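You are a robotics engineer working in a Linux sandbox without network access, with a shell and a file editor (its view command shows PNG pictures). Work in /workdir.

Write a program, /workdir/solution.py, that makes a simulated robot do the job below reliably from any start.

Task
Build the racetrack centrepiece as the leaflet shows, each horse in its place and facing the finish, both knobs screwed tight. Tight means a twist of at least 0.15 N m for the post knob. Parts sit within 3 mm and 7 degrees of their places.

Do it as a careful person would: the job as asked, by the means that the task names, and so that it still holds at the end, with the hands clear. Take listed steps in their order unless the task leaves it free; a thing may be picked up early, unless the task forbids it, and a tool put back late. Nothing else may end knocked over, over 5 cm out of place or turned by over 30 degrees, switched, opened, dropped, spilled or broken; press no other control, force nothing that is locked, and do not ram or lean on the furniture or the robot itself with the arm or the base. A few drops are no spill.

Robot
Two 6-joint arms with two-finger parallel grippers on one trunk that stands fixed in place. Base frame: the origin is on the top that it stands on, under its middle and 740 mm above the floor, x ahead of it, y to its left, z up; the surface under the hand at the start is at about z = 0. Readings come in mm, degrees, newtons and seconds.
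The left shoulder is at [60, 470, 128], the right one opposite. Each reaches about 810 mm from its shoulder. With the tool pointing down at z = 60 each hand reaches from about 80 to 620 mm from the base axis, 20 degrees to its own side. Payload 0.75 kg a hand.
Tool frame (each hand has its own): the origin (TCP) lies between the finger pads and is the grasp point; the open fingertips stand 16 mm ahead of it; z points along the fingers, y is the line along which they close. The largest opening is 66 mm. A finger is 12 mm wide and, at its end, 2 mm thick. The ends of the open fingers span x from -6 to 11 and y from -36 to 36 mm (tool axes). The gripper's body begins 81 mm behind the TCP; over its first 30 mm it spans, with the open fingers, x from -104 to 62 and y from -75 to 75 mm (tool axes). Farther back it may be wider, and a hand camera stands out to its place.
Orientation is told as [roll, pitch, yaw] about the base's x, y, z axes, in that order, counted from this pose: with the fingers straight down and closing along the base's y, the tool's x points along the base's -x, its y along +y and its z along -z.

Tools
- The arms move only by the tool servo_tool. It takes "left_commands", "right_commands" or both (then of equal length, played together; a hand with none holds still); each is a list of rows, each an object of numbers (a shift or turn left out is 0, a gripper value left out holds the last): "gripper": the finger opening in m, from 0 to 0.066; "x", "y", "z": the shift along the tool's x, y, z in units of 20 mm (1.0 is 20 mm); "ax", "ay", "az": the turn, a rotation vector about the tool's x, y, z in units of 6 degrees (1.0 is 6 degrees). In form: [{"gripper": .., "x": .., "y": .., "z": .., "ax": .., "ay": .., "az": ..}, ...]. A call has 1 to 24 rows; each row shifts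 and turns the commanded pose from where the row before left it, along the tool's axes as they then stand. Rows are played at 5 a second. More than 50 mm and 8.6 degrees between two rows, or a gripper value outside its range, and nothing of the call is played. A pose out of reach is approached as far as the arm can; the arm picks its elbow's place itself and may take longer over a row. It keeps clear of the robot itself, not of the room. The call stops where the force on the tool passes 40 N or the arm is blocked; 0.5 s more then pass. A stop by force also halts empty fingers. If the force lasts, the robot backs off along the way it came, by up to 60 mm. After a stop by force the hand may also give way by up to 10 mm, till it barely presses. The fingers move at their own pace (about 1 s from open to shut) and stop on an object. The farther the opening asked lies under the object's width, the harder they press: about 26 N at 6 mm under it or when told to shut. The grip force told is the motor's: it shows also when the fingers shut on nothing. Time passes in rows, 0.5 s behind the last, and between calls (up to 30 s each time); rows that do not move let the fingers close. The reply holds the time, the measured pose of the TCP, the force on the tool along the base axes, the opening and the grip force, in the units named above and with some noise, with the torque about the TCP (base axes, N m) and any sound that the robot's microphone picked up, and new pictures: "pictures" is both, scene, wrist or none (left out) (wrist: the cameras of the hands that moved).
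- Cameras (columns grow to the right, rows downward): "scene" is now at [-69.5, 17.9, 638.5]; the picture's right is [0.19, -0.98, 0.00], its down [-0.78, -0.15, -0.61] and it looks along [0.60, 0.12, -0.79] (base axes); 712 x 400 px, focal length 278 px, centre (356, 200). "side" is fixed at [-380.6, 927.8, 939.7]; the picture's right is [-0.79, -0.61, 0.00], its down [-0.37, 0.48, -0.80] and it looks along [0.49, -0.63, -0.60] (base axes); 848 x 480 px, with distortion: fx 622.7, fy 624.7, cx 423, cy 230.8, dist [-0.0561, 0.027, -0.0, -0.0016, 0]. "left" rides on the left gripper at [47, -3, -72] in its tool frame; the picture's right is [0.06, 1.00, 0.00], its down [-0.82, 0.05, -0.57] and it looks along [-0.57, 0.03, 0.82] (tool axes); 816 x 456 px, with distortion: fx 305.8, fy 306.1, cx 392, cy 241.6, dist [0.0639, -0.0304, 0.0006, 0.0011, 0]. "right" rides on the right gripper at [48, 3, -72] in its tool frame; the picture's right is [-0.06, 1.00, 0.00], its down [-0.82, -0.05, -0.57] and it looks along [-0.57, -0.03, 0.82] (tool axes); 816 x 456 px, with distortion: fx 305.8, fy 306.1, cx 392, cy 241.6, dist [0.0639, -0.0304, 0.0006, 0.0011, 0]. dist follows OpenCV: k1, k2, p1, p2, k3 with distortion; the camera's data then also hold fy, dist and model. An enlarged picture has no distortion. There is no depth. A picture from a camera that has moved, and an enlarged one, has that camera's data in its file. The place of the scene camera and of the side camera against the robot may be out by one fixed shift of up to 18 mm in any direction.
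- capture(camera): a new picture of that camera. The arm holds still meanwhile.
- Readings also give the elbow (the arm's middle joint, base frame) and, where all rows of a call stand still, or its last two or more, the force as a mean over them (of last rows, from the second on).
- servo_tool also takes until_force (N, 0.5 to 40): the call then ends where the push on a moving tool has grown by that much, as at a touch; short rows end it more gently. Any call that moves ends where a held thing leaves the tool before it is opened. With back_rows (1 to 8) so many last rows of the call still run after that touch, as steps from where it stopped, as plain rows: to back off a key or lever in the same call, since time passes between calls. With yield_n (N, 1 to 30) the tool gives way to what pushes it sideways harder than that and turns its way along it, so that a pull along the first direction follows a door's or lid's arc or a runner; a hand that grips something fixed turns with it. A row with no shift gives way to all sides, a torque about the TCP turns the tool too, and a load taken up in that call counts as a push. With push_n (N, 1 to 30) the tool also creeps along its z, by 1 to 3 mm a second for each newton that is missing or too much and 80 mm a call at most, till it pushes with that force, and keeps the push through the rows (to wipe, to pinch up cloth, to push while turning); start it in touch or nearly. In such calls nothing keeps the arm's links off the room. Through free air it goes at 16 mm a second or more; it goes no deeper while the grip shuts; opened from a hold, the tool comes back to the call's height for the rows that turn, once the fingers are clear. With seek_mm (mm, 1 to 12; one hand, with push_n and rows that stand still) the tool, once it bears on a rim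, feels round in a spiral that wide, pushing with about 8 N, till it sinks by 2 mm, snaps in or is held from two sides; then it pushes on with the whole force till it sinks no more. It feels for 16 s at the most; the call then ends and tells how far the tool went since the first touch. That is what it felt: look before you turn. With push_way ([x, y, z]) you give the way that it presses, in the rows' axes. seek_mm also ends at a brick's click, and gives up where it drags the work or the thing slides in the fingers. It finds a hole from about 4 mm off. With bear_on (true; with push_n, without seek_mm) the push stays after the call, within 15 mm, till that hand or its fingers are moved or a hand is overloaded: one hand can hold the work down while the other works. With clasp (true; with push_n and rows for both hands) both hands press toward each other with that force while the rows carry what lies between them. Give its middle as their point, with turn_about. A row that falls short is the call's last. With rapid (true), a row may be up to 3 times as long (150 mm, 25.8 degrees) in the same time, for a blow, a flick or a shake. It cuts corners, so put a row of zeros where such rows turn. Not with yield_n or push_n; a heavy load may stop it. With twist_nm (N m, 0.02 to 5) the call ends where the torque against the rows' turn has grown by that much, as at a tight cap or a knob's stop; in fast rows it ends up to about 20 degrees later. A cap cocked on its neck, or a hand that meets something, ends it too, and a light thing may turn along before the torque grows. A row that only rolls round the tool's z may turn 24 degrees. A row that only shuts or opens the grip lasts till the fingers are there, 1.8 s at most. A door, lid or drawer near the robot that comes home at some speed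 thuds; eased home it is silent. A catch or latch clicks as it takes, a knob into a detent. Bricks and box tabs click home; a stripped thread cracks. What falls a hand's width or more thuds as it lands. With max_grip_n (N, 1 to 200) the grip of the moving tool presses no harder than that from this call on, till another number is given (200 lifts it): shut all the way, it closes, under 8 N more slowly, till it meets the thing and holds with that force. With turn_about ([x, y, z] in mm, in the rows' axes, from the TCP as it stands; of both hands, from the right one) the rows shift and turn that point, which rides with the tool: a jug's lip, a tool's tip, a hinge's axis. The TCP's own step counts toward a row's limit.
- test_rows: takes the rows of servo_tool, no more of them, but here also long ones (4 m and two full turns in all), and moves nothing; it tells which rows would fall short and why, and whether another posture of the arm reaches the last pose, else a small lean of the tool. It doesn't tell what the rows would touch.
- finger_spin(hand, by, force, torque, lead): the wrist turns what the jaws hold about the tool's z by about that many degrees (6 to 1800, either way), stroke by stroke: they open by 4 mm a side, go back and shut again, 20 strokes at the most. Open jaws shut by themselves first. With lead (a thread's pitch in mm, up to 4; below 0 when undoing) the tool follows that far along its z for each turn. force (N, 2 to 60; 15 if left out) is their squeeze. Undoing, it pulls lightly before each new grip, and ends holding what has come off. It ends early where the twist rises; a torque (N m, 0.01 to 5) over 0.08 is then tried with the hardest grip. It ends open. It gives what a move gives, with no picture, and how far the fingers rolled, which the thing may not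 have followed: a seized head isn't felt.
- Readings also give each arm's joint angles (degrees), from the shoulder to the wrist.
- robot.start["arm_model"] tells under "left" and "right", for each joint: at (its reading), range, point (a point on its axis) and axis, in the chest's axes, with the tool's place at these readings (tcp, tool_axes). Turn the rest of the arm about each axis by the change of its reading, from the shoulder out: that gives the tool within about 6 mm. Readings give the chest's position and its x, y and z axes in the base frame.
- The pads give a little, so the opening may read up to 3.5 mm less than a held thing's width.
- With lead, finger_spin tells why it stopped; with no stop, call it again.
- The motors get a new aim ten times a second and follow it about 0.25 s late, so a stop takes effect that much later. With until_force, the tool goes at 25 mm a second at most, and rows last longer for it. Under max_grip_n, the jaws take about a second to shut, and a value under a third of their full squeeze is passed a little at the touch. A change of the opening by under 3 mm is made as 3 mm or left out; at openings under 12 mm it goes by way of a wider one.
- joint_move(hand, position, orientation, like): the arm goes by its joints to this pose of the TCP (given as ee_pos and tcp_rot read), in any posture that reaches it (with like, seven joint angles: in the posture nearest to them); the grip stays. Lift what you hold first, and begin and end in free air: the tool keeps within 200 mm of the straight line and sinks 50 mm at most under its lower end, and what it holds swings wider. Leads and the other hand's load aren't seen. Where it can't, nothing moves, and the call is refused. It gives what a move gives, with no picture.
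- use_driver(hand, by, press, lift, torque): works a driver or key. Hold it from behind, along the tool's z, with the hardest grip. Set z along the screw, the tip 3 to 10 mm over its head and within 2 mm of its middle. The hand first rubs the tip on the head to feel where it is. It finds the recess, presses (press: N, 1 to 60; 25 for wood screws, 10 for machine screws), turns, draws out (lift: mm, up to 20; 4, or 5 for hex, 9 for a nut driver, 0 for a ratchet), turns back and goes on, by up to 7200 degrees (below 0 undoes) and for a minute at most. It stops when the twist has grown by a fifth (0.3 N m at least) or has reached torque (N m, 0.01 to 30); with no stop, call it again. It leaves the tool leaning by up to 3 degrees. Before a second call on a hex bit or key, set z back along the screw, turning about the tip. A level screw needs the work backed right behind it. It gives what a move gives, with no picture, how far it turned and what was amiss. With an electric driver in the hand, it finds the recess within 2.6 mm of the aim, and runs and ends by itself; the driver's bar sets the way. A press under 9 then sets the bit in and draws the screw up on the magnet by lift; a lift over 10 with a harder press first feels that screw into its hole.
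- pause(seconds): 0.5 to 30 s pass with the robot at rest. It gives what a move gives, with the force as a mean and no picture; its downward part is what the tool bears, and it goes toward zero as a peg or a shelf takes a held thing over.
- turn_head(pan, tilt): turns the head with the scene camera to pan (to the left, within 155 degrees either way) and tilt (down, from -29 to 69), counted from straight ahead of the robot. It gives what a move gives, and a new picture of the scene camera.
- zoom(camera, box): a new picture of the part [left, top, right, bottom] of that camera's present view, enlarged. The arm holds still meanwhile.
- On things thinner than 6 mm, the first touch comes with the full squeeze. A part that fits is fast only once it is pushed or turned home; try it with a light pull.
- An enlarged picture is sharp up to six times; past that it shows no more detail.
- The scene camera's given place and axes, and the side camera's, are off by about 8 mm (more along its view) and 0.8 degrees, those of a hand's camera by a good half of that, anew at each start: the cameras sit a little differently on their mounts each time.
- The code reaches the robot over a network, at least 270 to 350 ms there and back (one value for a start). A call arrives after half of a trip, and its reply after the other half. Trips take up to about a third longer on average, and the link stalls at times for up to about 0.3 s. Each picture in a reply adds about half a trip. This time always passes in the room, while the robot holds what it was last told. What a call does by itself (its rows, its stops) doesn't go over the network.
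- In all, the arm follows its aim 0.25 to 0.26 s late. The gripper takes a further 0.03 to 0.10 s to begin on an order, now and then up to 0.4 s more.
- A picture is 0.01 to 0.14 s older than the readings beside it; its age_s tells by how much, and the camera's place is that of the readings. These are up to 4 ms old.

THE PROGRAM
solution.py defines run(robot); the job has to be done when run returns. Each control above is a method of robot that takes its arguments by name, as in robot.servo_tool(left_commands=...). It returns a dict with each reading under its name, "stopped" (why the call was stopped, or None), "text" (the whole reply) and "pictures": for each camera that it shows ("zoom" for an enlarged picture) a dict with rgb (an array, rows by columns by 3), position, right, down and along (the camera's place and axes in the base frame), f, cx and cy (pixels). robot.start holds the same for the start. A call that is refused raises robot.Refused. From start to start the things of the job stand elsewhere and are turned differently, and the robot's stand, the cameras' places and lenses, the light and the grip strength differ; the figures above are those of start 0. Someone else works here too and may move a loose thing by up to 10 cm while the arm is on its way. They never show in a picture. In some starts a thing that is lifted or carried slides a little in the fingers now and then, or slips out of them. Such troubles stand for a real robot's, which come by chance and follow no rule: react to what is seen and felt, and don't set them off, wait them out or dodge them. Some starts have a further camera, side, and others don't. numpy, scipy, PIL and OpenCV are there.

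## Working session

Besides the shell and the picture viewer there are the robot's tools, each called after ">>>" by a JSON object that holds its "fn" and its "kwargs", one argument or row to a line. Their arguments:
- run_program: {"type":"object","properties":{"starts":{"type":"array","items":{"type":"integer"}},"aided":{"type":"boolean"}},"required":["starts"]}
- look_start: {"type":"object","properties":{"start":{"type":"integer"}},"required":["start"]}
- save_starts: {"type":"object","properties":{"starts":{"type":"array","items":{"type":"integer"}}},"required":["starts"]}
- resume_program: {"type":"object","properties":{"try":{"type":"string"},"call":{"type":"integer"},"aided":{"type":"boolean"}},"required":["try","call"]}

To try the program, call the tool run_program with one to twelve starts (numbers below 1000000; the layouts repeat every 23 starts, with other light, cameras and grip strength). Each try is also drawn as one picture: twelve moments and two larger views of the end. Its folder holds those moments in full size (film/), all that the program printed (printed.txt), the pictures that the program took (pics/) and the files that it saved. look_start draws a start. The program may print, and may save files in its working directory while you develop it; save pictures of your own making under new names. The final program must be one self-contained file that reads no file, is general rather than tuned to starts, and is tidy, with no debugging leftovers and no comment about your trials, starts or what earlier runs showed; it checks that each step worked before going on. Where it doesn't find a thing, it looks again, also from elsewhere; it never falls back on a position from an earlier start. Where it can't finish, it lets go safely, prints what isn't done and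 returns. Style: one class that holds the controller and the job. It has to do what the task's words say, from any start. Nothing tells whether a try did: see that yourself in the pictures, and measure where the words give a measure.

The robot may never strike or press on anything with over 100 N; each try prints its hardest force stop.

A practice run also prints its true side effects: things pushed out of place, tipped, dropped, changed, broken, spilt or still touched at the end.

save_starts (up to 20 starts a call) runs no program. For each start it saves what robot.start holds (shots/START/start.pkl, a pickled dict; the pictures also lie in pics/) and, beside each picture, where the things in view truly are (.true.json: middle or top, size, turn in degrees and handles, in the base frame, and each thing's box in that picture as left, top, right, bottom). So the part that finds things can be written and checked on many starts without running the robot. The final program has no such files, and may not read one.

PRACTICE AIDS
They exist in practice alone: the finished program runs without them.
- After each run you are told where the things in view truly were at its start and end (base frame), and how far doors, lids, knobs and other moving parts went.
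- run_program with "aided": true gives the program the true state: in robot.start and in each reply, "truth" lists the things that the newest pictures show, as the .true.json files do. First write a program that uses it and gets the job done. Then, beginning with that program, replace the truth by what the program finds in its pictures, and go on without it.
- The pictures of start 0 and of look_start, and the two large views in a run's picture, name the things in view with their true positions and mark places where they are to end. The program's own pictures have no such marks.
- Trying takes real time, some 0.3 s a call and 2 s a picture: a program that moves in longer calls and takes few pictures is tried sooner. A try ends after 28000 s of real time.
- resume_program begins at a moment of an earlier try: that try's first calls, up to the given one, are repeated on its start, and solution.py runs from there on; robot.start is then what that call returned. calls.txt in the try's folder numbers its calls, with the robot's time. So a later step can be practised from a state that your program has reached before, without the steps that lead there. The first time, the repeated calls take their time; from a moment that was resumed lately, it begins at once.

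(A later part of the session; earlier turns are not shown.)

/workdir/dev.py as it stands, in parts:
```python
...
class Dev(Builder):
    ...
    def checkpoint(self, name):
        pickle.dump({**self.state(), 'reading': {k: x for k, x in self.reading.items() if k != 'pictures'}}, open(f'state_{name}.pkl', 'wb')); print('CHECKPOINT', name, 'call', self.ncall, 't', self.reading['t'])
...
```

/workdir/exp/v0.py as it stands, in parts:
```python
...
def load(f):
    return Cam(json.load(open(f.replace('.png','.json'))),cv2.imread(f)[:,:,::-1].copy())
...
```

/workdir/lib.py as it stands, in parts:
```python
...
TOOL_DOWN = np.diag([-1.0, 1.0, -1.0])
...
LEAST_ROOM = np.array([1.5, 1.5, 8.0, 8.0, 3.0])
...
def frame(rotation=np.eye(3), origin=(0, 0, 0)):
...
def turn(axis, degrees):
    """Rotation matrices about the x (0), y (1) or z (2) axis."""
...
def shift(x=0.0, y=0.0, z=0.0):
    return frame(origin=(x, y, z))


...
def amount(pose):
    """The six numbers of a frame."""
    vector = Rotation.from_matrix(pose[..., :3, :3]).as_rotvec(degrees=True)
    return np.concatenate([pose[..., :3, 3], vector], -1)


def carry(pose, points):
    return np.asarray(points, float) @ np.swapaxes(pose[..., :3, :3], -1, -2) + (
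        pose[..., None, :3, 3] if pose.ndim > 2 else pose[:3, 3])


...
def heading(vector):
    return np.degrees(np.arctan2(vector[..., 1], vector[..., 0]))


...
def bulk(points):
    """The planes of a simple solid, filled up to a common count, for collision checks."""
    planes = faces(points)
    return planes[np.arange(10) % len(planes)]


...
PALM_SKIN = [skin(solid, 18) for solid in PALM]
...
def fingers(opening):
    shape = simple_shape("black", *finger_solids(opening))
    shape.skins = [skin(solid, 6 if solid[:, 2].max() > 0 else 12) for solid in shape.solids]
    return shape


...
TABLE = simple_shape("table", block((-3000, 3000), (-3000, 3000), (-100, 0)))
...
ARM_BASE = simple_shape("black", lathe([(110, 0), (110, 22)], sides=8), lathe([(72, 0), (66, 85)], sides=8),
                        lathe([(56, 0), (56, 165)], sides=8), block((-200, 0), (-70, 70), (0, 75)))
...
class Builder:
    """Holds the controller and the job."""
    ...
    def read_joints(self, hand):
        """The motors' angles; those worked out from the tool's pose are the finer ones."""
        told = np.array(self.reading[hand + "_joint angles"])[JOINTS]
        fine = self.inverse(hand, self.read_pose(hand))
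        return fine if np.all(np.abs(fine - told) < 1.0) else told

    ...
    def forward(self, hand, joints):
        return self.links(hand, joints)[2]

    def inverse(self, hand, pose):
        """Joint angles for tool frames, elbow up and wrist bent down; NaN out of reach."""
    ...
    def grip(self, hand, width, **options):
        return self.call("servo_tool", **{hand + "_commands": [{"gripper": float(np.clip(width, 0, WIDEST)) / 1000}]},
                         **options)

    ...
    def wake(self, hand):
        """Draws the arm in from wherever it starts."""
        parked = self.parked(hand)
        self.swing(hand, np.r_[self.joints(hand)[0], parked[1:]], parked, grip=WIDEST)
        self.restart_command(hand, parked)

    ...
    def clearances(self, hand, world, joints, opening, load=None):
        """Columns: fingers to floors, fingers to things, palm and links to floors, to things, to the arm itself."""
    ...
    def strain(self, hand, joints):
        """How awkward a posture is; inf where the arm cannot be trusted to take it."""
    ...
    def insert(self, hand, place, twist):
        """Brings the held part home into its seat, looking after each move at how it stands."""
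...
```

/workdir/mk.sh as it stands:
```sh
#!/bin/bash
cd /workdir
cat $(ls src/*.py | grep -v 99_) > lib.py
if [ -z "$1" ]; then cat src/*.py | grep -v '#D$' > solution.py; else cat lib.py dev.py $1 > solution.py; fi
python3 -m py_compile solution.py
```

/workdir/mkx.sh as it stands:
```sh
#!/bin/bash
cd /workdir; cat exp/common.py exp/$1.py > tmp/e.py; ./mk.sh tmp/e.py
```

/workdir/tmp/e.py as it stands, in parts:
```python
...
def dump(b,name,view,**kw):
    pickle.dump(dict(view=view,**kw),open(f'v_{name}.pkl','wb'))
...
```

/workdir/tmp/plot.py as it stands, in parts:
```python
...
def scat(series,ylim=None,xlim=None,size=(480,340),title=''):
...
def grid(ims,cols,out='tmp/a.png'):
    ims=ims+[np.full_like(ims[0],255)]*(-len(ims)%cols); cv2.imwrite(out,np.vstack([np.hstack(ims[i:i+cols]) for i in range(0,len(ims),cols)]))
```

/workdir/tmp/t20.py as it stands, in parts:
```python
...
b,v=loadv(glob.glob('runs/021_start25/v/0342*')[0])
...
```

```bash
cd /workdir && for r in 24 26 34; do echo == $r; grep -h "TROUBLE\|PICK\|MOVE\|NOTE\|STOP\|TIGHTEN\|turned\|REFUSED\|LOCATE" runs/023_start$r/log.txt | cut -c1-130; done; grep -h "robot's body" runs/0*/log.txt | cut -c1-170 | head -30
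```

```text
== 24
[37] PICK post left slant 30 width 16 skew 0 cost 2.3 at [271.64 462.04  18.23] t 79.7
[44] MOVE left cost 1.1 goal t 122.3
[63] PICK post left slant 8 width 16 skew 0 cost 0.1 at [351.3  459.17  18.21] t 145.7
[70] MOVE left cost 0.1 goal t 158.9
[90] PICK banner right slant 8 width 18 skew 0 cost 2.7 at [ 620.64 -309.18   -2.87] t 182.2
[99] MOVE right cost 0.2 goal t 200.8
[129] PICK knob left slant 27 width 16 skew 0 cost 17.7 at [640.77 455.29  12.99] t 240.4
[134] PICK knob left slant 27 width 16 skew 0 cost 17.8 at [641.32 451.35  12.82] t 254.2
[141] MOVE left cost 17.9 handover t 266.4
[155] MOVE right cost 12.1 [150. -60.   0.] t 295.8
[163] PICK knob right slant 8 width 25 skew 0 cost 7.4 at [150. -60.   0.] t 309.9
[170] MOVE right cost 7.5 goal t 322.1
[188] TIGHTEN right 10.0 258.0 366.0 t 344.0
  turned 2127.0 True
[427] PICK knob left slant 32 width 25 skew 0 cost 12.6 at [359.49 558.32   7.01] t 744.7
[436] MOVE left cost 12.2 handover t 764.1
[449] MOVE right cost 4.2 [150.   0.   0.] t 792.0
[457] PICK knob right slant 0 width 25 skew 0 cost 0.2 at [150.   0.   0.] t 806.9
[465] MOVE right cost 1.3 goal t 818.0
[492] TIGHTEN right 0.0 126.0 462.0 t 849.9
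  turned 2004.0 True
== 26
STOP 26 servo_tool stopped in row 22 (right hand): the arm was blocked; the commanded pose is now the measured one
[38] PICK post left slant 8 width 16 skew 0 cost 0.4 at [280.93 604.82  15.66] t 82.9
[47] MOVE left cost 0.3 goal t 131.1
[76] PICK post left slant 0 width 16 skew 0 cost 0.1 at [362.63 611.66  14.29] t 166.4
[83] MOVE left cost 0.1 goal t 180.7
[103] TROUBLE no banner can be taken
[120] LOCATE banner t 215.2
[129] PICK banner right slant 19 width 18 skew 12 cost 12.0 at [ 612.59 -228.11    0.58] t 243.5
[136] MOVE right cost 5.0 [120. 120.   0.] t 260.5
[144] PICK banner left slant 0 width 18 skew 0 cost 0.1 at [120. 120.   0.] t 276.5
[153] MOVE left cost 0.1 goal t 295.3
[173] PICK knob left slant 27 width 16 skew 0 cost 17.8 at [476.65 484.58  29.38] t 322.0
[176] PICK knob left slant 27 width 16 skew 0 cost 18.1 at [493.06 498.47  12.56] t 330.9
[183] MOVE left cost 17.2 handover t 344.6
[197] MOVE right cost 11.5 [180.   0.   0.] t 374.2
[205] PICK knob left slant 8 width 25 skew 0 cost 7.4 at [180.   0.   0.] t 386.8
[215] MOVE left cost 7.3 goal t 408.4
[222] TROUBLE the left arm does not reach
[228] MOVE left cost 11.6 [180.   0.   0.] t 424.4
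[237] PICK knob left slant 8 width 25 skew 0 cost 7.4 at [180.   0.   0.] t 443.1
[244] MOVE left cost 7.1 goal t 453.9
[261] TIGHTEN left 10.0 354.0 462.0 t 473.8
  turned 2135.0 True
[491] PICK knob left slant 31 width 16 skew 0 cost 16.7 at [629.36 438.65  13.1 ] t 876.2
[494] PICK knob left slant 29 width 16 skew -12 cost 23.7 at [631.6  438.95   8.97] t 883.4
[503] MOVE left cost 10.6 handover t 896.6
[517] MOVE right cost 4.5 [180.   0.   0.] t 929.8
[526] PICK knob left slant 0 width 25 skew 0 cost 0.1 at [180.   0.   0.] t 946.1
[536] MOVE left cost 0.8 goal t 967.6
[554] TIGHTEN left 0.0 252.0 588.0 t 991.3
  turned 1986.0 True
== 34
[37] PICK post left slant 15 width 16 skew 0 cost 0.5 at [401.39 570.75  16.33] t 84.2
[44] MOVE left cost 0.3 goal t 124.3
[65] PICK post left slant 0 width 16 skew 0 cost 0.1 at [480.45 557.68  16.4 ] t 150.4
[72] MOVE left cost 0.1 goal t 164.2
[95] PICK banner right slant 30 width 18 skew 0 cost 4.5 at [ 545.65 -255.38   -3.24] t 191.4
[105] MOVE right cost 1.9 goal t 216.2
[131] PICK knob left slant 12 width 16 skew 0 cost 20.3 at [494.48 685.47  13.33] t 254.2
[136] TROUBLE the knob is not where it was
[153] LOCATE knob t 277.3
[159] PICK knob left slant 12 width 16 skew 0 cost 20.7 at [262.89 408.28  11.7 ] t 301.4
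[167] MOVE left cost 21.5 handover t 325.4
[181] MOVE right cost 14.4 [150. -60.   0.] t 353.6
[189] PICK knob left slant 15 width 25 skew 0 cost 9.8 at [150. -60.   0.] t 367.7
[199] MOVE left cost 10.1 goal t 389.7
[219] TIGHTEN left 16.0 0.0 102.0 t 413.3
  turned 2142.0 True
[471] PICK knob left slant 19 width 16 skew 0 cost 13.0 at [666.25 442.97  12.71] t 836.9
[478] MOVE left cost 11.9 handover t 851.5
[493] MOVE right cost 4.7 [150. -60.   0.] t 881.9
[501] PICK knob left slant 0 width 25 skew 0 cost 0.1 at [150. -60.   0.] t 895.9
[511] MOVE left cost 0.5 goal t 917.9
[529] TIGHTEN left 0.0 258.0 588.0 t 941.7
  turned 1971.0 True
NOTE 35 left hand out of reach, approached as far as the arm can: row 16 (row 16: the arm would meet the robot's body; short by 3.0 mm and 5.0 degrees)
NOTE 55 left hand out of reach, approached as far as the arm can: row 8 (row 8: the arm would meet the robot's body; short by 12.0 mm and 6.0 degrees)
{'stopped': None, 'text': "left hand would fall short: row 2, 3 (row 2: the arm would meet the robot's body; short by 31.0 mm and 0.0 degrees; no clear posture reaches th
{'stopped': None, 'text': "left hand would fall short: row 2, 3 (row 2: the arm would meet the robot's body; short by 33.0 mm and 0.0 degrees; no clear posture reaches th
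{'stopped': None, 'text': "left hand would fall short: row 2, 3 (row 2: the arm would meet the robot's body; short by 32.0 mm and 0.0 degrees; no clear posture reaches th
NOTE 259 right hand out of reach, approached as far as the arm can: row 3 (row 3: the arm would meet the robot's body; short by 5.0 mm and 0.0 degrees)
NOTE 180 left hand out of reach, approached as far as the arm can: row 4 (row 4: the arm would meet the robot's body; short by 13.0 mm and 1.0 degrees)
NOTE 193 left hand out of reach, approached as far as the arm can: row 4 (row 4: the arm would meet the robot's body; short by 8.0 mm and 0.0 degrees)
NOTE 412 left hand out of reach, approached as far as the arm can: row 10 (row 10: the arm would meet the robot's body; short by 4.0 mm and 1.0 degrees)
NOTE 420 left hand out of reach, approached as far as the arm can: row 10 (row 10: the arm would meet the robot's body; short by 4.0 mm and 1.0 degrees)
```

```bash
cd /workdir && grep -h "would fall short\|would reach\|all rows" runs/0*/log.txt | cut -c1-420 | head -6; grep -l "test_rows" exp/*; grep -n "ARM_BASE\|^PALM\|^POLE\|^UPPER_ARM\|^FOREARM" -A1 src/02_shapes.py | head -40; sed -n '/def wake/,/def calibrate/p' src/20_calib.py | head -70; grep -n "def park" -A14 src/*.py
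```

```text
{'stopped': None, 'text': "left hand would fall short: row 2, 3 (row 2: the arm would meet the robot's body; short by 31.0 mm and 0.0 degrees; no clear posture reaches the last pose from here)", 'left hand would fall short': "row 2, 3 (row 2: the arm would meet the robot's body; short by 31.0 mm and 0.0 degrees; no clear posture reaches the last pose from here)", 'truth': [{'name': 'track fence', 'centre': [202.0, 36
{'stopped': None, 'text': "left hand would fall short: row 2, 3 (row 2: the arm would meet the robot's body; short by 33.0 mm and 0.0 degrees; no clear posture reaches the last pose from here)", 'left hand would fall short': "row 2, 3 (row 2: the arm would meet the robot's body; short by 33.0 mm and 0.0 degrees; no clear posture reaches the last pose from here)", 'truth': [{'name': 'track fence', 'centre': [234.0, 36
{'stopped': None, 'text': "left hand would fall short: row 2, 3 (row 2: the arm would meet the robot's body; short by 32.0 mm and 0.0 degrees; no clear posture reaches the last pose from here)", 'left hand would fall short': "row 2, 3 (row 2: the arm would meet the robot's body; short by 32.0 mm and 0.0 degrees; no clear posture reaches the last pose from here)", 'truth': [{'name': 'track fence', 'centre': [229.0, 30
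exp/e13.py
exp/e7.py
84:PALM = [block((-26, 26), (-75, 75), (-112, -70)), block((-12, 12), (-12, 12), (-72, -58)),
85-        block((26, 62), (-16, 16), (-104, -68)), block((-104, -55), (-22, 22), (-140, -84)),
--
87:PALM_SKIN = [skin(solid, 18) for solid in PALM]
88:PALM_SHAPE = simple_shape("black", *PALM)
89-
--
243:ARM_BASE = simple_shape("black", lathe([(110, 0), (110, 22)], sides=8), lathe([(72, 0), (66, 85)], sides=8),
244-                        lathe([(56, 0), (56, 165)], sides=8), block((-200, 0), (-70, 70), (0, 75)))
245:UPPER_ARM = simple_shape("black", block((-30, 330), (-42, 42), (-50, 50)))
246:FOREARM = simple_shape("black", block((-35, 325), (-42, 42), (-34, 34)))
247:POLE = simple_shape("black", lathe([(52, 0), (52, 45)], 5, 0, 8),
248-                    np.r_[block((-25, 35), (-30, 30), (0,)), block((-90, -28), (-35, 35), (400,))],
    def wake(self, hand):
        """Draws the arm in from wherever it starts."""
        parked = self.parked(hand)
        self.swing(hand, np.r_[self.joints(hand)[0], parked[1:]], parked, grip=WIDEST)
        self.restart_command(hand, parked)

    def note_sighting(self, hand, view):
        """Adds a hand camera's view of the board to the calibration."""
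        camera = self.camera_by_holes(view, 50 if sum(s[0] == hand for s in self.sightings) < 2 else 25)
        if camera is not None:
            wobble = np.diag(np.square([0.5, 0.5, 0.5, 0.1, 0.1, 0.1]))
            self.sightings.append((hand, self.read_joints(hand), camera.pose, inv(np.linalg.cholesky(camera.doubt + wobble))))
            self.solve_calibration()
        print("  sighting", hand, None if camera is None else amount(inv(view.pose) @ self.board @ camera.pose), None if camera is None else amount(inv(self.tool(hand) @ self.arm[hand].mount) @ self.board @ camera.pose))  #D

    def calibrate(self, hand):
src/20_calib.py:133:    def parked(self, hand):
src/20_calib.py-134-        """A posture beside the work in which the hand's camera watches the board, once that has been found."""
src/20_calib.py-135-        arm = self.arm[hand]
src/20_calib.py-136-        if self.board is None:
src/20_calib.py-137-            return self.inverse(hand, self.tool_frame(hand, arm.shoulder * (1, 1, 0) + (270, 0, 300), 10))
src/20_calib.py-138-        middle = carry(self.board, (-130, 0, 0))
src/20_calib.py-139-        side = np.sign(arm.shoulder[1])
src/20_calib.py-140-        point = np.array([330, side * max(abs(arm.shoulder[1]), side * middle[1] + 430), 280])
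src/20_calib.py-141-        lean = angle_between(middle - point - (0, 0, 70), (0, 0, -1)) - 40
src/20_calib.py-142-        return self.inverse(hand, frame(turn(2, heading(middle - point)) @ turn(1, -lean) @ TOOL_DOWN, point))
src/20_calib.py-143-
src/20_calib.py:144:    def park(self, hand):
src/20_calib.py-145-        """Takes a hand out of the other's way and out of the scene camera's."""
src/20_calib.py-146-        if np.abs(self.joints(hand) - self.parked(hand)).max() > 6:
src/20_calib.py-147-            self.travel(hand, self.parked(hand), None if self.arm[hand].held else WIDEST)
src/20_calib.py-148-
src/20_calib.py-149-    def wake(self, hand):
src/20_calib.py-150-        """Draws the arm in from wherever it starts."""
src/20_calib.py-151-        parked = self.parked(hand)
src/20_calib.py-152-        self.swing(hand, np.r_[self.joints(hand)[0], parked[1:]], parked, grip=WIDEST)
src/20_calib.py-153-        self.restart_command(hand, parked)
src/20_calib.py-154-
src/20_calib.py-155-    def note_sighting(self, hand, view):
src/20_calib.py-156-        """Adds a hand camera's view of the board to the calibration."""
src/20_calib.py-157-        camera = self.camera_by_holes(view, 50 if sum(s[0] == hand for s in self.sightings) < 2 else 25)
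src/20_calib.py-158-        if camera is not None:
```

```bash
cd /workdir && cat > exp/e15.py <<'EOF'
START=int(os.getcwd().split('start')[-1])
def main(b):
    hand='left' if START%2 else 'right'
    b.wake(hand)
    b.grip(hand, 40)
    arm=b.arm[hand]
    rng=np.random.default_rng(START)
    out=[]
    while len(out)<900:
        r,be,z=rng.uniform((110,-140,10),(250,140,50))
        slant,az,roll=rng.uniform((0,0,0),(45,360,360))
        pose=frame(turn(2,az)@turn(1,slant)@turn(2,roll)@TOOL_DOWN, arm.shoulder*(1,1,0)+turn(2,be)@(r,0,z))
        q=b.inverse(hand,pose); qa=b.inverse(hand,shift(z=120)@pose)
        if not np.isfinite(b.strain(hand,q)) or np.isnan(qa).any(): continue
        qa=b.inverse(hand,shift(*(turn(2,be)@(90,0,60)))@pose)
        if not np.isfinite(b.strain(hand,qa)) or np.abs(qa-q).max()>90: continue
        path=np.r_[np.linspace(b.read_joints(hand),qa,12)[1:],np.linspace(qa,q,4)[1:]]
        poses=np.concatenate([arm.command[None],b.forward(hand,path)])
        steps=amount(inv(poses[:-1])@poses[1:])/(20,20,20,6,6,6)
        rows=[dict(zip(("x","y","z","ax","ay","az"),map(float,s))) for s in steps]
        t=time.time()
        try: rep=b.robot.test_rows(**{hand+'_commands':rows})
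        except b.robot.Refused as e: print('refused',e); continue
        out.append((hand,q,rep['text']))
        if len(out)<12: print(time.time()-t,{k:v for k,v in rep.items() if k!='truth'})
        if len(out)%50==0: pickle.dump(out,open('tests.pkl','wb'))
        if time.time()-b.t0>480: break
    pickle.dump(out,open('tests.pkl','wb'))
    b.checkpoint('x')
    print(len(out),file=OUT)
EOF
./mkx.sh e15
```

```text
(no output)
```

>>> {"fn": "run_program", "kwargs": {
  "starts": [30,31],
  "aided": true
}}

```text
start 30: the program ran to its end; ended at 319 s after 903 calls; force stops 0; side effects: none; picture: runs/024_start30/film.png
truly, at the start (base frame, mm): track fence middle [265.0, 292.0, 30.0], turned -93.0 degrees; track fence middle [315.0, 290.0, 30.0], turned -93.0 degrees; track fence middle [365.0, 288.0, 30.0], turned -93.0 degrees; track fence middle [415.0, 285.0, 30.0], turned -93.0 degrees; red racehorse middle [363.0, -270.0, 38.0], turned -91.0 degrees; blue racehorse middle [264.0, -268.0, 38.0], turned -91.0 degrees; yellow racehorse middle [413.0, -271.0, 38.0], turned -91.0 degrees; purple racehorse middle [313.0, -269.0, 38.0], turned -91.0 degrees; finish post middle [295.0, 391.0, 73.0], turned -93.0 degrees; finish post middle [375.0, 387.0, 73.0], turned -93.0 degrees; finish banner middle [517.0, -337.0, 13.0], turned 111.0 degrees; rose bush middle [35.0, -83.0, 26.0], turned -170.0 degrees; rose bush middle [92.0, -334.0, 26.0], turned 143.0 degrees; podium middle [363.0, -489.0, 16.0], turned 128.0 degrees; gold trophy middle [87.0, 206.0, 21.0], turned -74.0 degrees; post knob middle [548.0, 292.0, 12.0], turned 170.0 degrees
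truly, at the end (base frame, mm): track fence middle [265.0, 292.0, 30.0], turned -93.0 degrees; track fence middle [315.0, 290.0, 30.0], turned -93.0 degrees; track fence middle [365.0, 288.0, 30.0], turned -93.0 degrees; track fence middle [415.0, 285.0, 30.0], turned -93.0 degrees; red racehorse middle [363.0, -270.0, 38.0], turned -91.0 degrees; blue racehorse middle [264.0, -268.0, 38.0], turned -91.0 degrees; yellow racehorse middle [413.0, -271.0, 38.0], turned -91.0 degrees; purple racehorse middle [313.0, -269.0, 38.0], turned -91.0 degrees; finish post middle [295.0, 391.0, 73.0], turned -93.0 degrees; finish post middle [375.0, 387.0, 73.0], turned -93.0 degrees; finish banner middle [517.0, -337.0, 13.0], turned 111.0 degrees; rose bush middle [35.0, -83.0, 26.0], turned -170.0 degrees; rose bush middle [92.0, -334.0, 26.0], turned 143.0 degrees; podium middle [363.0, -489.0, 16.0], turned 128.0 degrees; gold trophy middle [87.0, 206.0, 21.0], turned -74.0 degrees; post knob middle [548.0, 292.0, 12.0], turned 170.0 degrees
900

start 31: the program ran to its end; ended at 307 s after 903 calls; force stops 0; side effects: none; picture: runs/024_start31/film.png
truly, at the start (base frame, mm): track fence middle [187.0, 357.0, 30.0], turned -95.0 degrees; track fence middle [237.0, 353.0, 30.0], turned -95.0 degrees; track fence middle [286.0, 349.0, 30.0], turned -95.0 degrees; track fence middle [336.0, 345.0, 30.0], turned -95.0 degrees; red racehorse middle [265.0, -225.0, 38.0], turned -86.0 degrees; blue racehorse middle [165.0, -233.0, 38.0], turned -86.0 degrees; yellow racehorse middle [315.0, -221.0, 38.0], turned -86.0 degrees; purple racehorse middle [215.0, -229.0, 38.0], turned -86.0 degrees; finish post middle [220.0, 454.0, 73.0],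 turned -95.0 degrees; finish post middle [299.0, 448.0, 73.0], turned -95.0 degrees; finish banner middle [511.0, -332.0, 13.0], turned 6.0 degrees; rose bush middle [548.0, -262.0, 26.0], turned 149.0 degrees; rose bush middle [138.0, -330.0, 26.0], turned 32.0 degrees; podium middle [464.0, -223.0, 16.0], turned -118.0 degrees; gold trophy middle [415.0, 321.0, 21.0], turned -156.0 degrees; post knob middle [203.0, 542.0, 12.0], turned -66.0 degrees
truly, at the end (base frame, mm): track fence middle [187.0, 357.0, 30.0], turned -95.0 degrees; track fence middle [237.0, 353.0, 30.0], turned -95.0 degrees; track fence middle [286.0, 349.0, 30.0], turned -95.0 degrees; track fence middle [336.0, 345.0, 30.0], turned -95.0 degrees; red racehorse middle [265.0, -225.0, 38.0], turned -86.0 degrees; blue racehorse middle [165.0, -233.0, 38.0], turned -86.0 degrees; yellow racehorse middle [315.0, -221.0, 38.0], turned -86.0 degrees; purple racehorse middle [215.0, -229.0, 38.0], turned -86.0 degrees; finish post middle [220.0, 454.0, 73.0], turned -95.0 degrees; finish post middle [299.0, 448.0, 73.0], turned -95.0 degrees; finish banner middle [511.0, -332.0, 13.0], turned 6.0 degrees; rose bush middle [548.0, -262.0, 26.0], turned 149.0 degrees; rose bush middle [138.0, -330.0, 26.0], turned 32.0 degrees; podium middle [464.0, -223.0, 16.0], turned -118.0 degrees; gold trophy middle [415.0, 321.0, 21.0], turned -156.0 degrees; post knob middle [203.0, 542.0, 12.0], turned -66.0 degrees
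900
```

```bash
cd /workdir && head -c 1500 runs/024_start31/log.txt; cat tmp/ov.py | head -40; cat > tmp/t30.py <<'EOF'
import sys,pickle,re; sys.path.insert(0,'/workdir'); sys.path.insert(0,'/workdir/tmp')
from lib import *
np.set_printoptions(precision=1,suppress=True,linewidth=200)
D=[]
for s in (30,31):
    b=Builder.__new__(Builder); b.__dict__.update(pickle.load(open(f'runs/024_start{s}/state_x.pkl','rb')))
    T=pickle.load(open(f'runs/024_start{s}/tests.pkl','rb'))
    from collections import Counter
    print(Counter(re.sub(r'[\d.]+|, ','',t[2])[:150] for t in T).most_common(8))
EOF
python3 tmp/t30.py
```

```text
0.46607351303100586 {'stopped': None, 'text': "left hand would fall short: row 10, 11, 12, 13 (row 10: the arm would meet the robot's body; short by 50.0 mm and 8.0 degrees; another posture of the arm reaches the last pose)", 'left hand would fall short': "row 10, 11, 12, 13 (row 10: the arm would meet the robot's body; short by 50.0 mm and 8.0 degrees; another posture of the arm reaches the last pose)", 'pictures': {}}
0.2705235481262207 {'stopped': None, 'text': "left hand would fall short: row 14 (row 14: the arm would meet the robot's body; short by 36.0 mm and 0.0 degrees; no clear posture reaches the last pose from here)", 'left hand would fall short': "row 14 (row 14: the arm would meet the robot's body; short by 36.0 mm and 0.0 degrees; no clear posture reaches the last pose from here)", 'pictures': {}}
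0.25467562675476074 {'stopped': None, 'text': 'every row is in reach', 'every row is in reach': '', 'pictures': {}}
0.3275566101074219 {'stopped': None, 'text': "left hand would fall short: row 14 (row 14: the arm would meet the robot's body; short by 31.0 mm and 0.0 degrees; no clear posture reaches the last pose from here)", 'left hand would fall short': "row 14 (row 14: the arm would meet the robot's body; short by 31.0 mm and 0.0 degrees; no clear posture reaches the last pose from here)", 'pictures': {}}
0.2824122905731201 {'stopped': None, 'text': 'every row is in reach', 'every row is in reach': '', 'pictures': {}}
0.25585007667541504 {'stopped': None, 'text': 'import sys; sys.path.insert(0,'tmp'); sys.path.insert(0,'.')
from sv import *
def draw(view,items,screens=(),box=None,scale=1,gain=1,pad=14,count=320,size=None):
    """items: (shape,pose[,colour]); crop round the first item unless box given"""
    if box is None:
        px=project(view,carry(items[0][1],items[0][0].corners)); lo=px.min(0)-pad; hi=px.max(0)+pad
        H,W=view.rgb.shape[:2]; box=np.r_[np.clip(lo,0,(W-8,H-8)),np.clip(hi,8,(W,H))].astype(int)
    if size: scale=min(size[0]/(box[2]-box[0]),size[1]/(box[3]-box[1]))
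    im=view.rgb[box[1]:box[3],box[0]:box[2],::-1]
    if gain!=1: im=(255*np.clip(im/255*gain,0,1)**0.8).astype(np.uint8)
    im=cv2.resize(im,None,fx=scale,fy=scale,interpolation=cv2.INTER_CUBIC)
    for it in items:
        o=outline(it[0],it[1],view,screens if len(it)<4 else (),count)
        for p in (project(view,o.points)-box[:2]+.5)*scale-.5: cv2.circle(im,(int(round(p[0])),int(round(p[1]))),0 if scale<2.5 else 1,it[2] if len(it)>2 else (255,255,0),-1)
    return im
NAMES={'track fence':'fence','finish post':'post','finish banner':'banner','rose bush':'bush','podium':'podium','gold trophy':'trophy','post knob':'knob'}
def kname(t): return NAMES.get(t['name'],t['name'].replace('race',''))
def tpose(t):
    k=KINDS[kname(t)]
    return frame(turn(2,t['yaw'])@turn(1,t['tilt']),t['centre'])@shift(*-k.shape.middle)
class FakeRobot:
    def __init__(s,n): s.start=pickle.load(open(f'shots/{n}/start.pkl','rb'))
def offline(s):
    b=Builder(FakeRobot(s%23)); st=pickle.load(open(f'runs/007_start{s}/state_cal.pkl','rb')); b.__dict__.update(st)
    log=pickle.load(open(f'runs/007_start{s}/log.pkl','rb'))
    for c,kw,r in log: b.reading.update(r)
    b.parts=Builder(FakeRobot(0)).parts; b.trays=[]; b.bench=b.board.copy(); b.leaflet=b.board@shift(-160,175,-18)
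    d=pickle.load(open(f'runs/007_start{s}/v_survey.pkl','rb')); over=d['view']
    H,W=over.rgb.shape[:2]; xs=np.round(np.linspace(0,W,4)).astype(int); ys=np.round(np.linspace(0,H,4)).astype(int)
    for k,t in enumerate(d['tiles']):
        j,i=divmod(k,3); g=over.rgb[ys[j]:ys[j+1],xs[i]:xs[i+1]].mean((0,1))/t.rgb.mean((0,1)); t.rgb=(t.rgb*g).clip(0,255).astype(np.uint8)
    return b,stitch(over,d['tiles'])
def loadv(f,s=0):
    v,st=pickle.load(open(f,'rb')); v.rgb=np.ascontiguousarray(cv2.imdecode(v.rgb,1)[:,:,::-1])
    b=Builder(FakeRobot(0)); b.__dict__.update(st)
    for p in b.parts: p.kind=KINDS[p.name]
    for a in b.arm.values():
        if a.held: a.held.part=b.parts[a.held.part]
    return b,v
def moves(run):
[('every row is in reach', 604), ("right hand would fall short: row  (row : the arm would meet the robot's body; short by  mm and  degrees; no clear posture reaches the last pose from h", 296)]
[('every row is in reach', 582), ("left hand would fall short: row  (row : the arm would meet the robot's body; short by  mm and  degrees; no clear posture reaches the last pose from he", 314), ("left hand would fall short: row  (row : the arm would meet the robot's body; short by  mm and  degrees; another posture of the arm reaches the last po", 4)]
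```

```bash
cd /workdir && cat tmp/plot.py | head -30; cat > tmp/t30.py <<'EOF'
import sys,pickle,re; sys.path.insert(0,'/workdir'); sys.path.insert(0,'/workdir/tmp')
from lib import *
np.set_printoptions(precision=1,suppress=True,linewidth=200)
im=np.full((600,1200,3),255,np.uint8)
for k,s in enumerate((30,31)):
    b=Builder.__new__(Builder); b.__dict__.update(pickle.load(open(f'runs/024_start{s}/state_x.pkl','rb')))
    T=pickle.load(open(f'runs/024_start{s}/tests.pkl','rb'))
    hand=T[0][0]; q=np.array([t[1] for t in T]); bad=np.array(['short' in t[2] for t in T])
    tool=b.forward(hand,q); p=tool[:,:3,3]-b.arm[hand].shoulder*(1,1,0)
    for pp,bb in zip(p,bad):
        cv2.circle(im,(int(300+600*k-pp[1]*1.1),int(300-pp[0]*1.1)),3,(0,0,255) if bb else (0,160,0),-1)
    for r in (100,150,200): cv2.circle(im,(300+600*k,300),int(r*1.1),(0,0,0),1)
cv2.imwrite('tmp/a.png',im)
EOF
python3 tmp/t30.py
```

```text
import numpy as np, cv2
def scat(series,ylim=None,xlim=None,size=(480,340),title=''):
    W,H=size; im=np.full((H,W,3),255,np.uint8)
    X=np.concatenate([np.asarray(s[0],float) for s in series]); Y=np.concatenate([np.asarray(s[1],float) for s in series])
    xlim=xlim or (np.nanmin(X),np.nanmax(X)); ylim=ylim or (np.nanmin(Y),np.nanmax(Y))
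    px=lambda x:int(35+(x-xlim[0])/(xlim[1]-xlim[0]+1e-9)*(W-45)); py=lambda y:int(H-20-(y-ylim[0])/(ylim[1]-ylim[0]+1e-9)*(H-35))
    for y in np.linspace(*ylim,7): cv2.line(im,(35,py(y)),(W-10,py(y)),(220,220,220)); cv2.putText(im,'%.3g'%y,(0,py(y)+4),0,.35,(0,0,0))
    for x in np.linspace(*xlim,6): cv2.line(im,(px(x),15),(px(x),H-20),(220,220,220)); cv2.putText(im,'%.3g'%x,(px(x)-12,H-5),0,.35,(0,0,0))
    for s,c in zip(series,[(255,0,0),(0,0,255),(0,150,0),(0,0,0),(200,0,200),(0,160,220)]*9):
        for x,y in zip(s[0],s[1]):
            if np.isfinite(x+y): cv2.circle(im,(px(x),py(y)),1,c,-1)
    cv2.putText(im,title,(40,12),0,.4,(0,0,0)); return im
def grid(ims,cols,out='tmp/a.png'):
    ims=ims+[np.full_like(ims[0],255)]*(-len(ims)%cols); cv2.imwrite(out,np.vstack([np.hstack(ims[i:i+cols]) for i in range(0,len(ims),cols)]))
```

View /workdir/tmp/a.png

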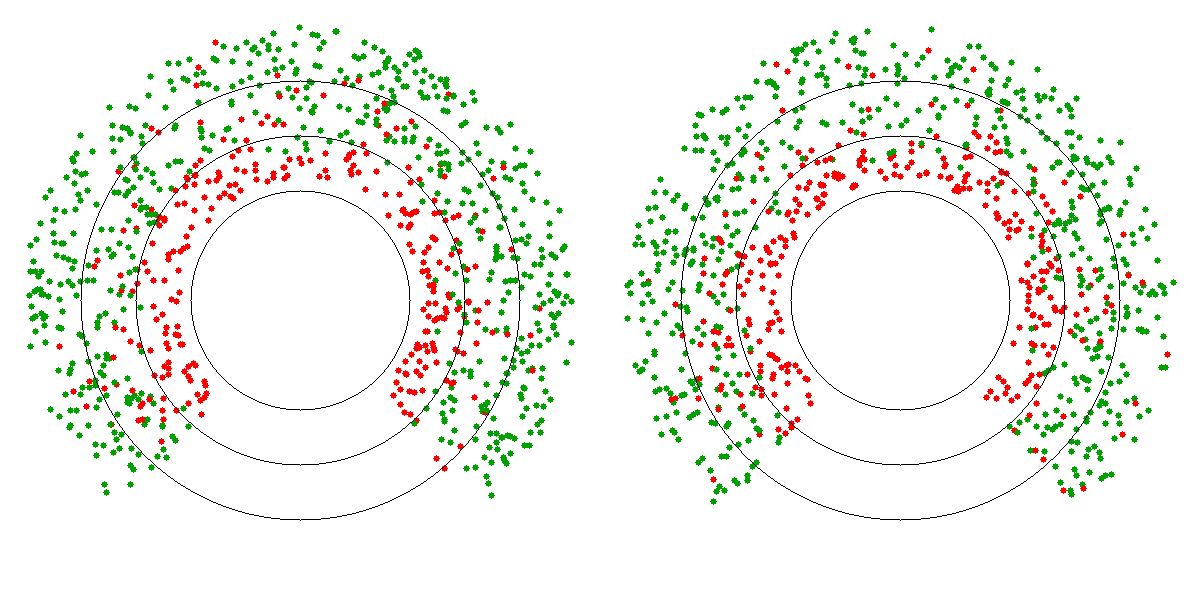

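```bash
cd /workdir && sed -n 60,112p src/02_shapes.py; cat > tmp/t31.py <<'EOF'
import sys,pickle,re; sys.path.insert(0,'/workdir'); sys.path.insert(0,'/workdir/tmp')
from lib import *
from plot import *
np.set_printoptions(precision=1,suppress=True,linewidth=200)
F=[];B=[];TT=[];W=[];Q=[]
for k,s in enumerate((30,31)):
    b=Builder.__new__(Builder); b.__dict__.update(pickle.load(open(f'runs/024_start{s}/state_x.pkl','rb')))
    T=pickle.load(open(f'runs/024_start{s}/tests.pkl','rb'))
    T=[t for t in T if 'another' not in t[2]]
    hand=T[0][0]; q=np.array([t[1] for t in T]); bad=np.array(['short' in t[2] for t in T])
    base=shift(*b.arm[hand].shoulder[:2])
    w=Record(floors=TABLE.bulk@inv(shift(z=-500)),things=ARM_BASE.bulk@inv(base),by_links=ARM_BASE.bulk@inv(shift(z=-1500)))
    room=b.clearances(hand,w,q,40)
    F.append(room);B.append(bad);TT.append(inv(base)@b.forward(hand,q));Q.append(q)
F=np.concatenate(F);B=np.concatenate(B);TT=np.concatenate(TT);Q=np.concatenate(Q)
pickle.dump((F,B,TT,Q),open('tmp/body.pkl','wb'))
ims=[]
for i,j in ((1,3),(1,4),(3,4)):
    ims.append(scat([(F[~B,i],F[~B,j]),(F[B,i],F[B,j])],title=f'{i} {j}',size=(560,440)))
ok=np.all(F>LEAST_ROOM,1); print(ok.sum(),(ok&B).sum(),(~ok&~B).sum())
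grid(ims,2)
EOF
python3 tmp/t31.py
```

```text
def simple_shape(paint, *solids):
    return make_shape(*[(paint, points) for points in solids], coarse=solids)


def skin(corners, spacing=15.0):
    """Points over the faces of a solid whose eight corners are in the order of a block's."""
    points = corners.reshape(2, 2, 2, 3)
    for axis in range(3):
        near, far = np.moveaxis(points, axis, 0)
        count = int(norm(far - near, axis=-1).max() / spacing) + 2
        points = np.moveaxis(np.linspace(near, far, count), 0, axis)
    outside = np.ones(points.shape[:3], bool)
    outside[1:-1, 1:-1, 1:-1] = False
    return points[outside]


def finger_solids(opening):
    """Each finger as three tapering pieces; a section is z, its x range and its y range from the inner face's tip."""
    sections = [(FINGERTIPS, (-5.5, 7), (0, 2)), (-34, (-20, 23), (3.6, 24)), (-44, (-22, 31), (4.3, 32)),
                (-72, (-26, 33), (6.3, 33))]
    return [np.array([(s[1][i], side * (opening / 2 + s[2][j]), s[0]) for i in (0, 1) for j in (0, 1) for s in pair])
            for side in (-1, 1) for pair in zip(sections, sections[1:])]


PALM = [block((-26, 26), (-75, 75), (-112, -70)), block((-12, 12), (-12, 12), (-72, -58)),
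        block((26, 62), (-16, 16), (-104, -68)), block((-104, -55), (-22, 22), (-140, -84)),
        block((-60, 34), (-34, 34), (-160, -108)), block((-32, 32), (-34, 34), (-225, -160))]
PALM_SKIN = [skin(solid, 18) for solid in PALM]
PALM_SHAPE = simple_shape("black", *PALM)


@cache
def fingers(opening):
    shape = simple_shape("black", *finger_solids(opening))
    shape.skins = [skin(solid, 6 if solid[:, 2].max() > 0 else 12) for solid in shape.solids]
    return shape


def gaps(solids, poses, groups, most=60.0):
    """For each pose, the least distance from groups of points that ride with it to any of the solids."""
    least = np.full(len(poses), most)
    for points in groups:
        middle = (points.min(0) + points.max(0)) / 2
        rough = (solids[..., :3] @ carry(poses, middle[None])[:, 0].T + solids[..., 3:]).max(1).T
        pose, solid = np.nonzero(rough - norm(points - middle, axis=1).max() < least[:, None])
        planes = (solids[solid] @ poses[pose]).astype(np.float32)
        spots = np.c_[points, np.ones(len(points))].astype(np.float32).T
        heights = (planes.reshape(-1, 4) @ spots).reshape(len(pose), solids.shape[1], len(points))
        np.minimum.at(least, pose, heights.max(1).min(1))
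    return least


def horse_shape(colour):
1330 182 38
```

View /workdir/tmp/a.png

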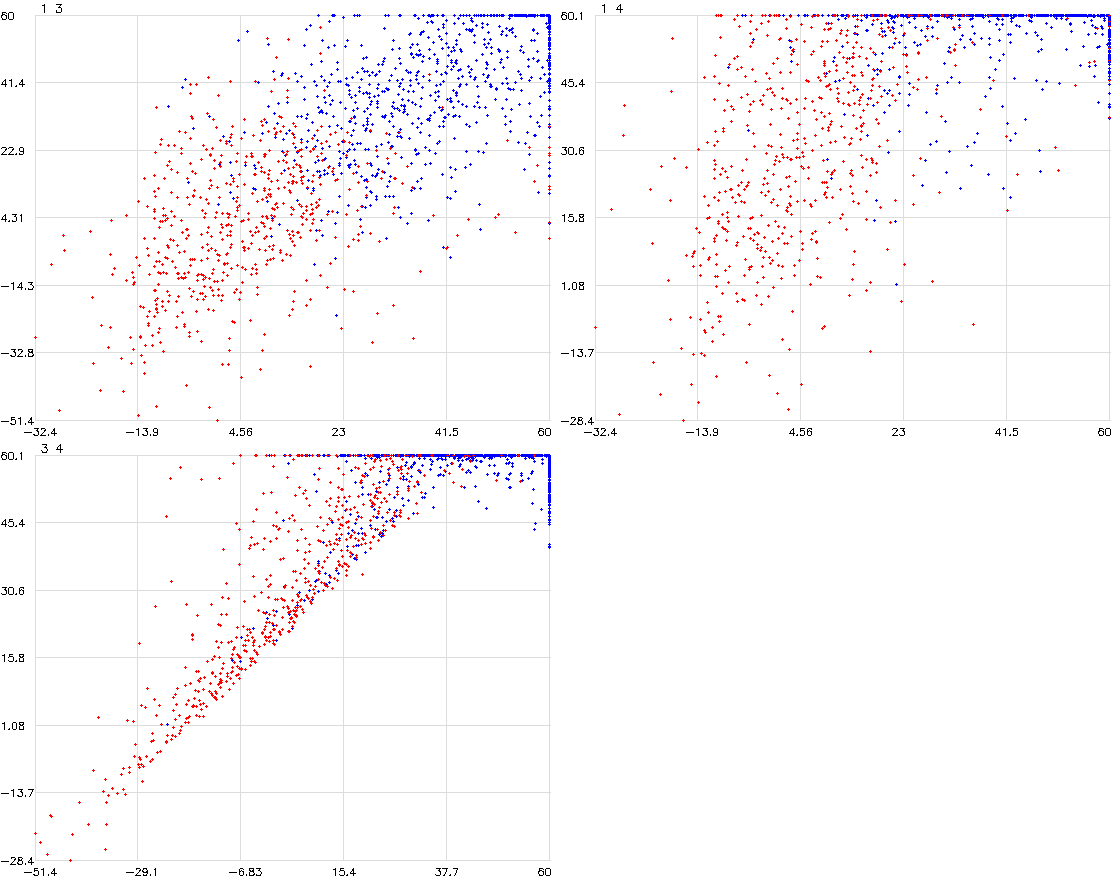

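```bash
cd /workdir && cat > tmp/t32.py <<'EOF'
import sys,pickle,re; sys.path.insert(0,'/workdir'); sys.path.insert(0,'/workdir/tmp')
from lib import *
from scipy.optimize import minimize
np.set_printoptions(precision=1,suppress=True,linewidth=200)
F,B,TT,Q=pickle.load(open('tmp/body.pkl','rb'))
keep=np.abs(heading(TT[:,:3,3]))<110; F,B,TT,Q=F[keep],B[keep],TT[keep],Q[keep]
for op in (40,66):
  groups=[np.concatenate(fingers(op).skins)]+PALM_SKIN
  P=[carry(TT,g) for g in groups]
  R=[norm(p[...,:2],axis=-1) for p in P]; Z=[p[...,2] for p in P]
  zs=np.array([0,30,60,90,120,150,180,230])
  def marg(x): return np.min([(r-np.interp(z,zs,x[:8])).min(1)-m for r,z,m in zip(R,Z,np.r_[0,x[8:]])],0)
  def loss(x):
      m=marg(x); return np.logaddexp(0,np.where(B,m,-m)/2).mean()+1e-5*np.sum(x[8:]**2)+2e-6*np.sum(np.diff(x[:8])**2)
  r=minimize(loss,np.r_[115,115,100,90,80,70,60,50,np.zeros(6)],method='L-BFGS-B',options=dict(eps=.3,maxiter=60))
  m=marg(r.x); print(op,r.x,r.fun,((m<0)!=B).mean(),np.sort(m[B])[-10:],np.sort(m[~B])[:10])
EOF
python3 tmp/t32.py
```

```text
40 [102.2  93.6 115.2  79.8  28.4  37.9  50.4  50.4   2.5  -0.2  -3.1  -4.6   7.2  -1.1] 0.1285659673962688 0.040028591851322376 [ 4.5  4.9  5.4  6.2  6.6  9.  10.7 13.6 15.3 19.2] [-19.8 -10.8  -9.   -8.5  -8.4  -8.2  -5.6  -5.5  -4.9  -4.4]
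66 [100.1  91.8 107.   70.7  58.3  50.4  53.7  52.    9.9  -0.1   8.8  -1.5   4.7  -0.1] 0.17430743813540756 0.05289492494639028 [ 6.   7.4  7.7  9.5 10.8 12.1 12.4 14.4 19.2 20.5] [-26.9 -13.8 -11.9 -10.2 -10.2  -8.2  -7.3  -7.3  -7.2  -6.3]
```

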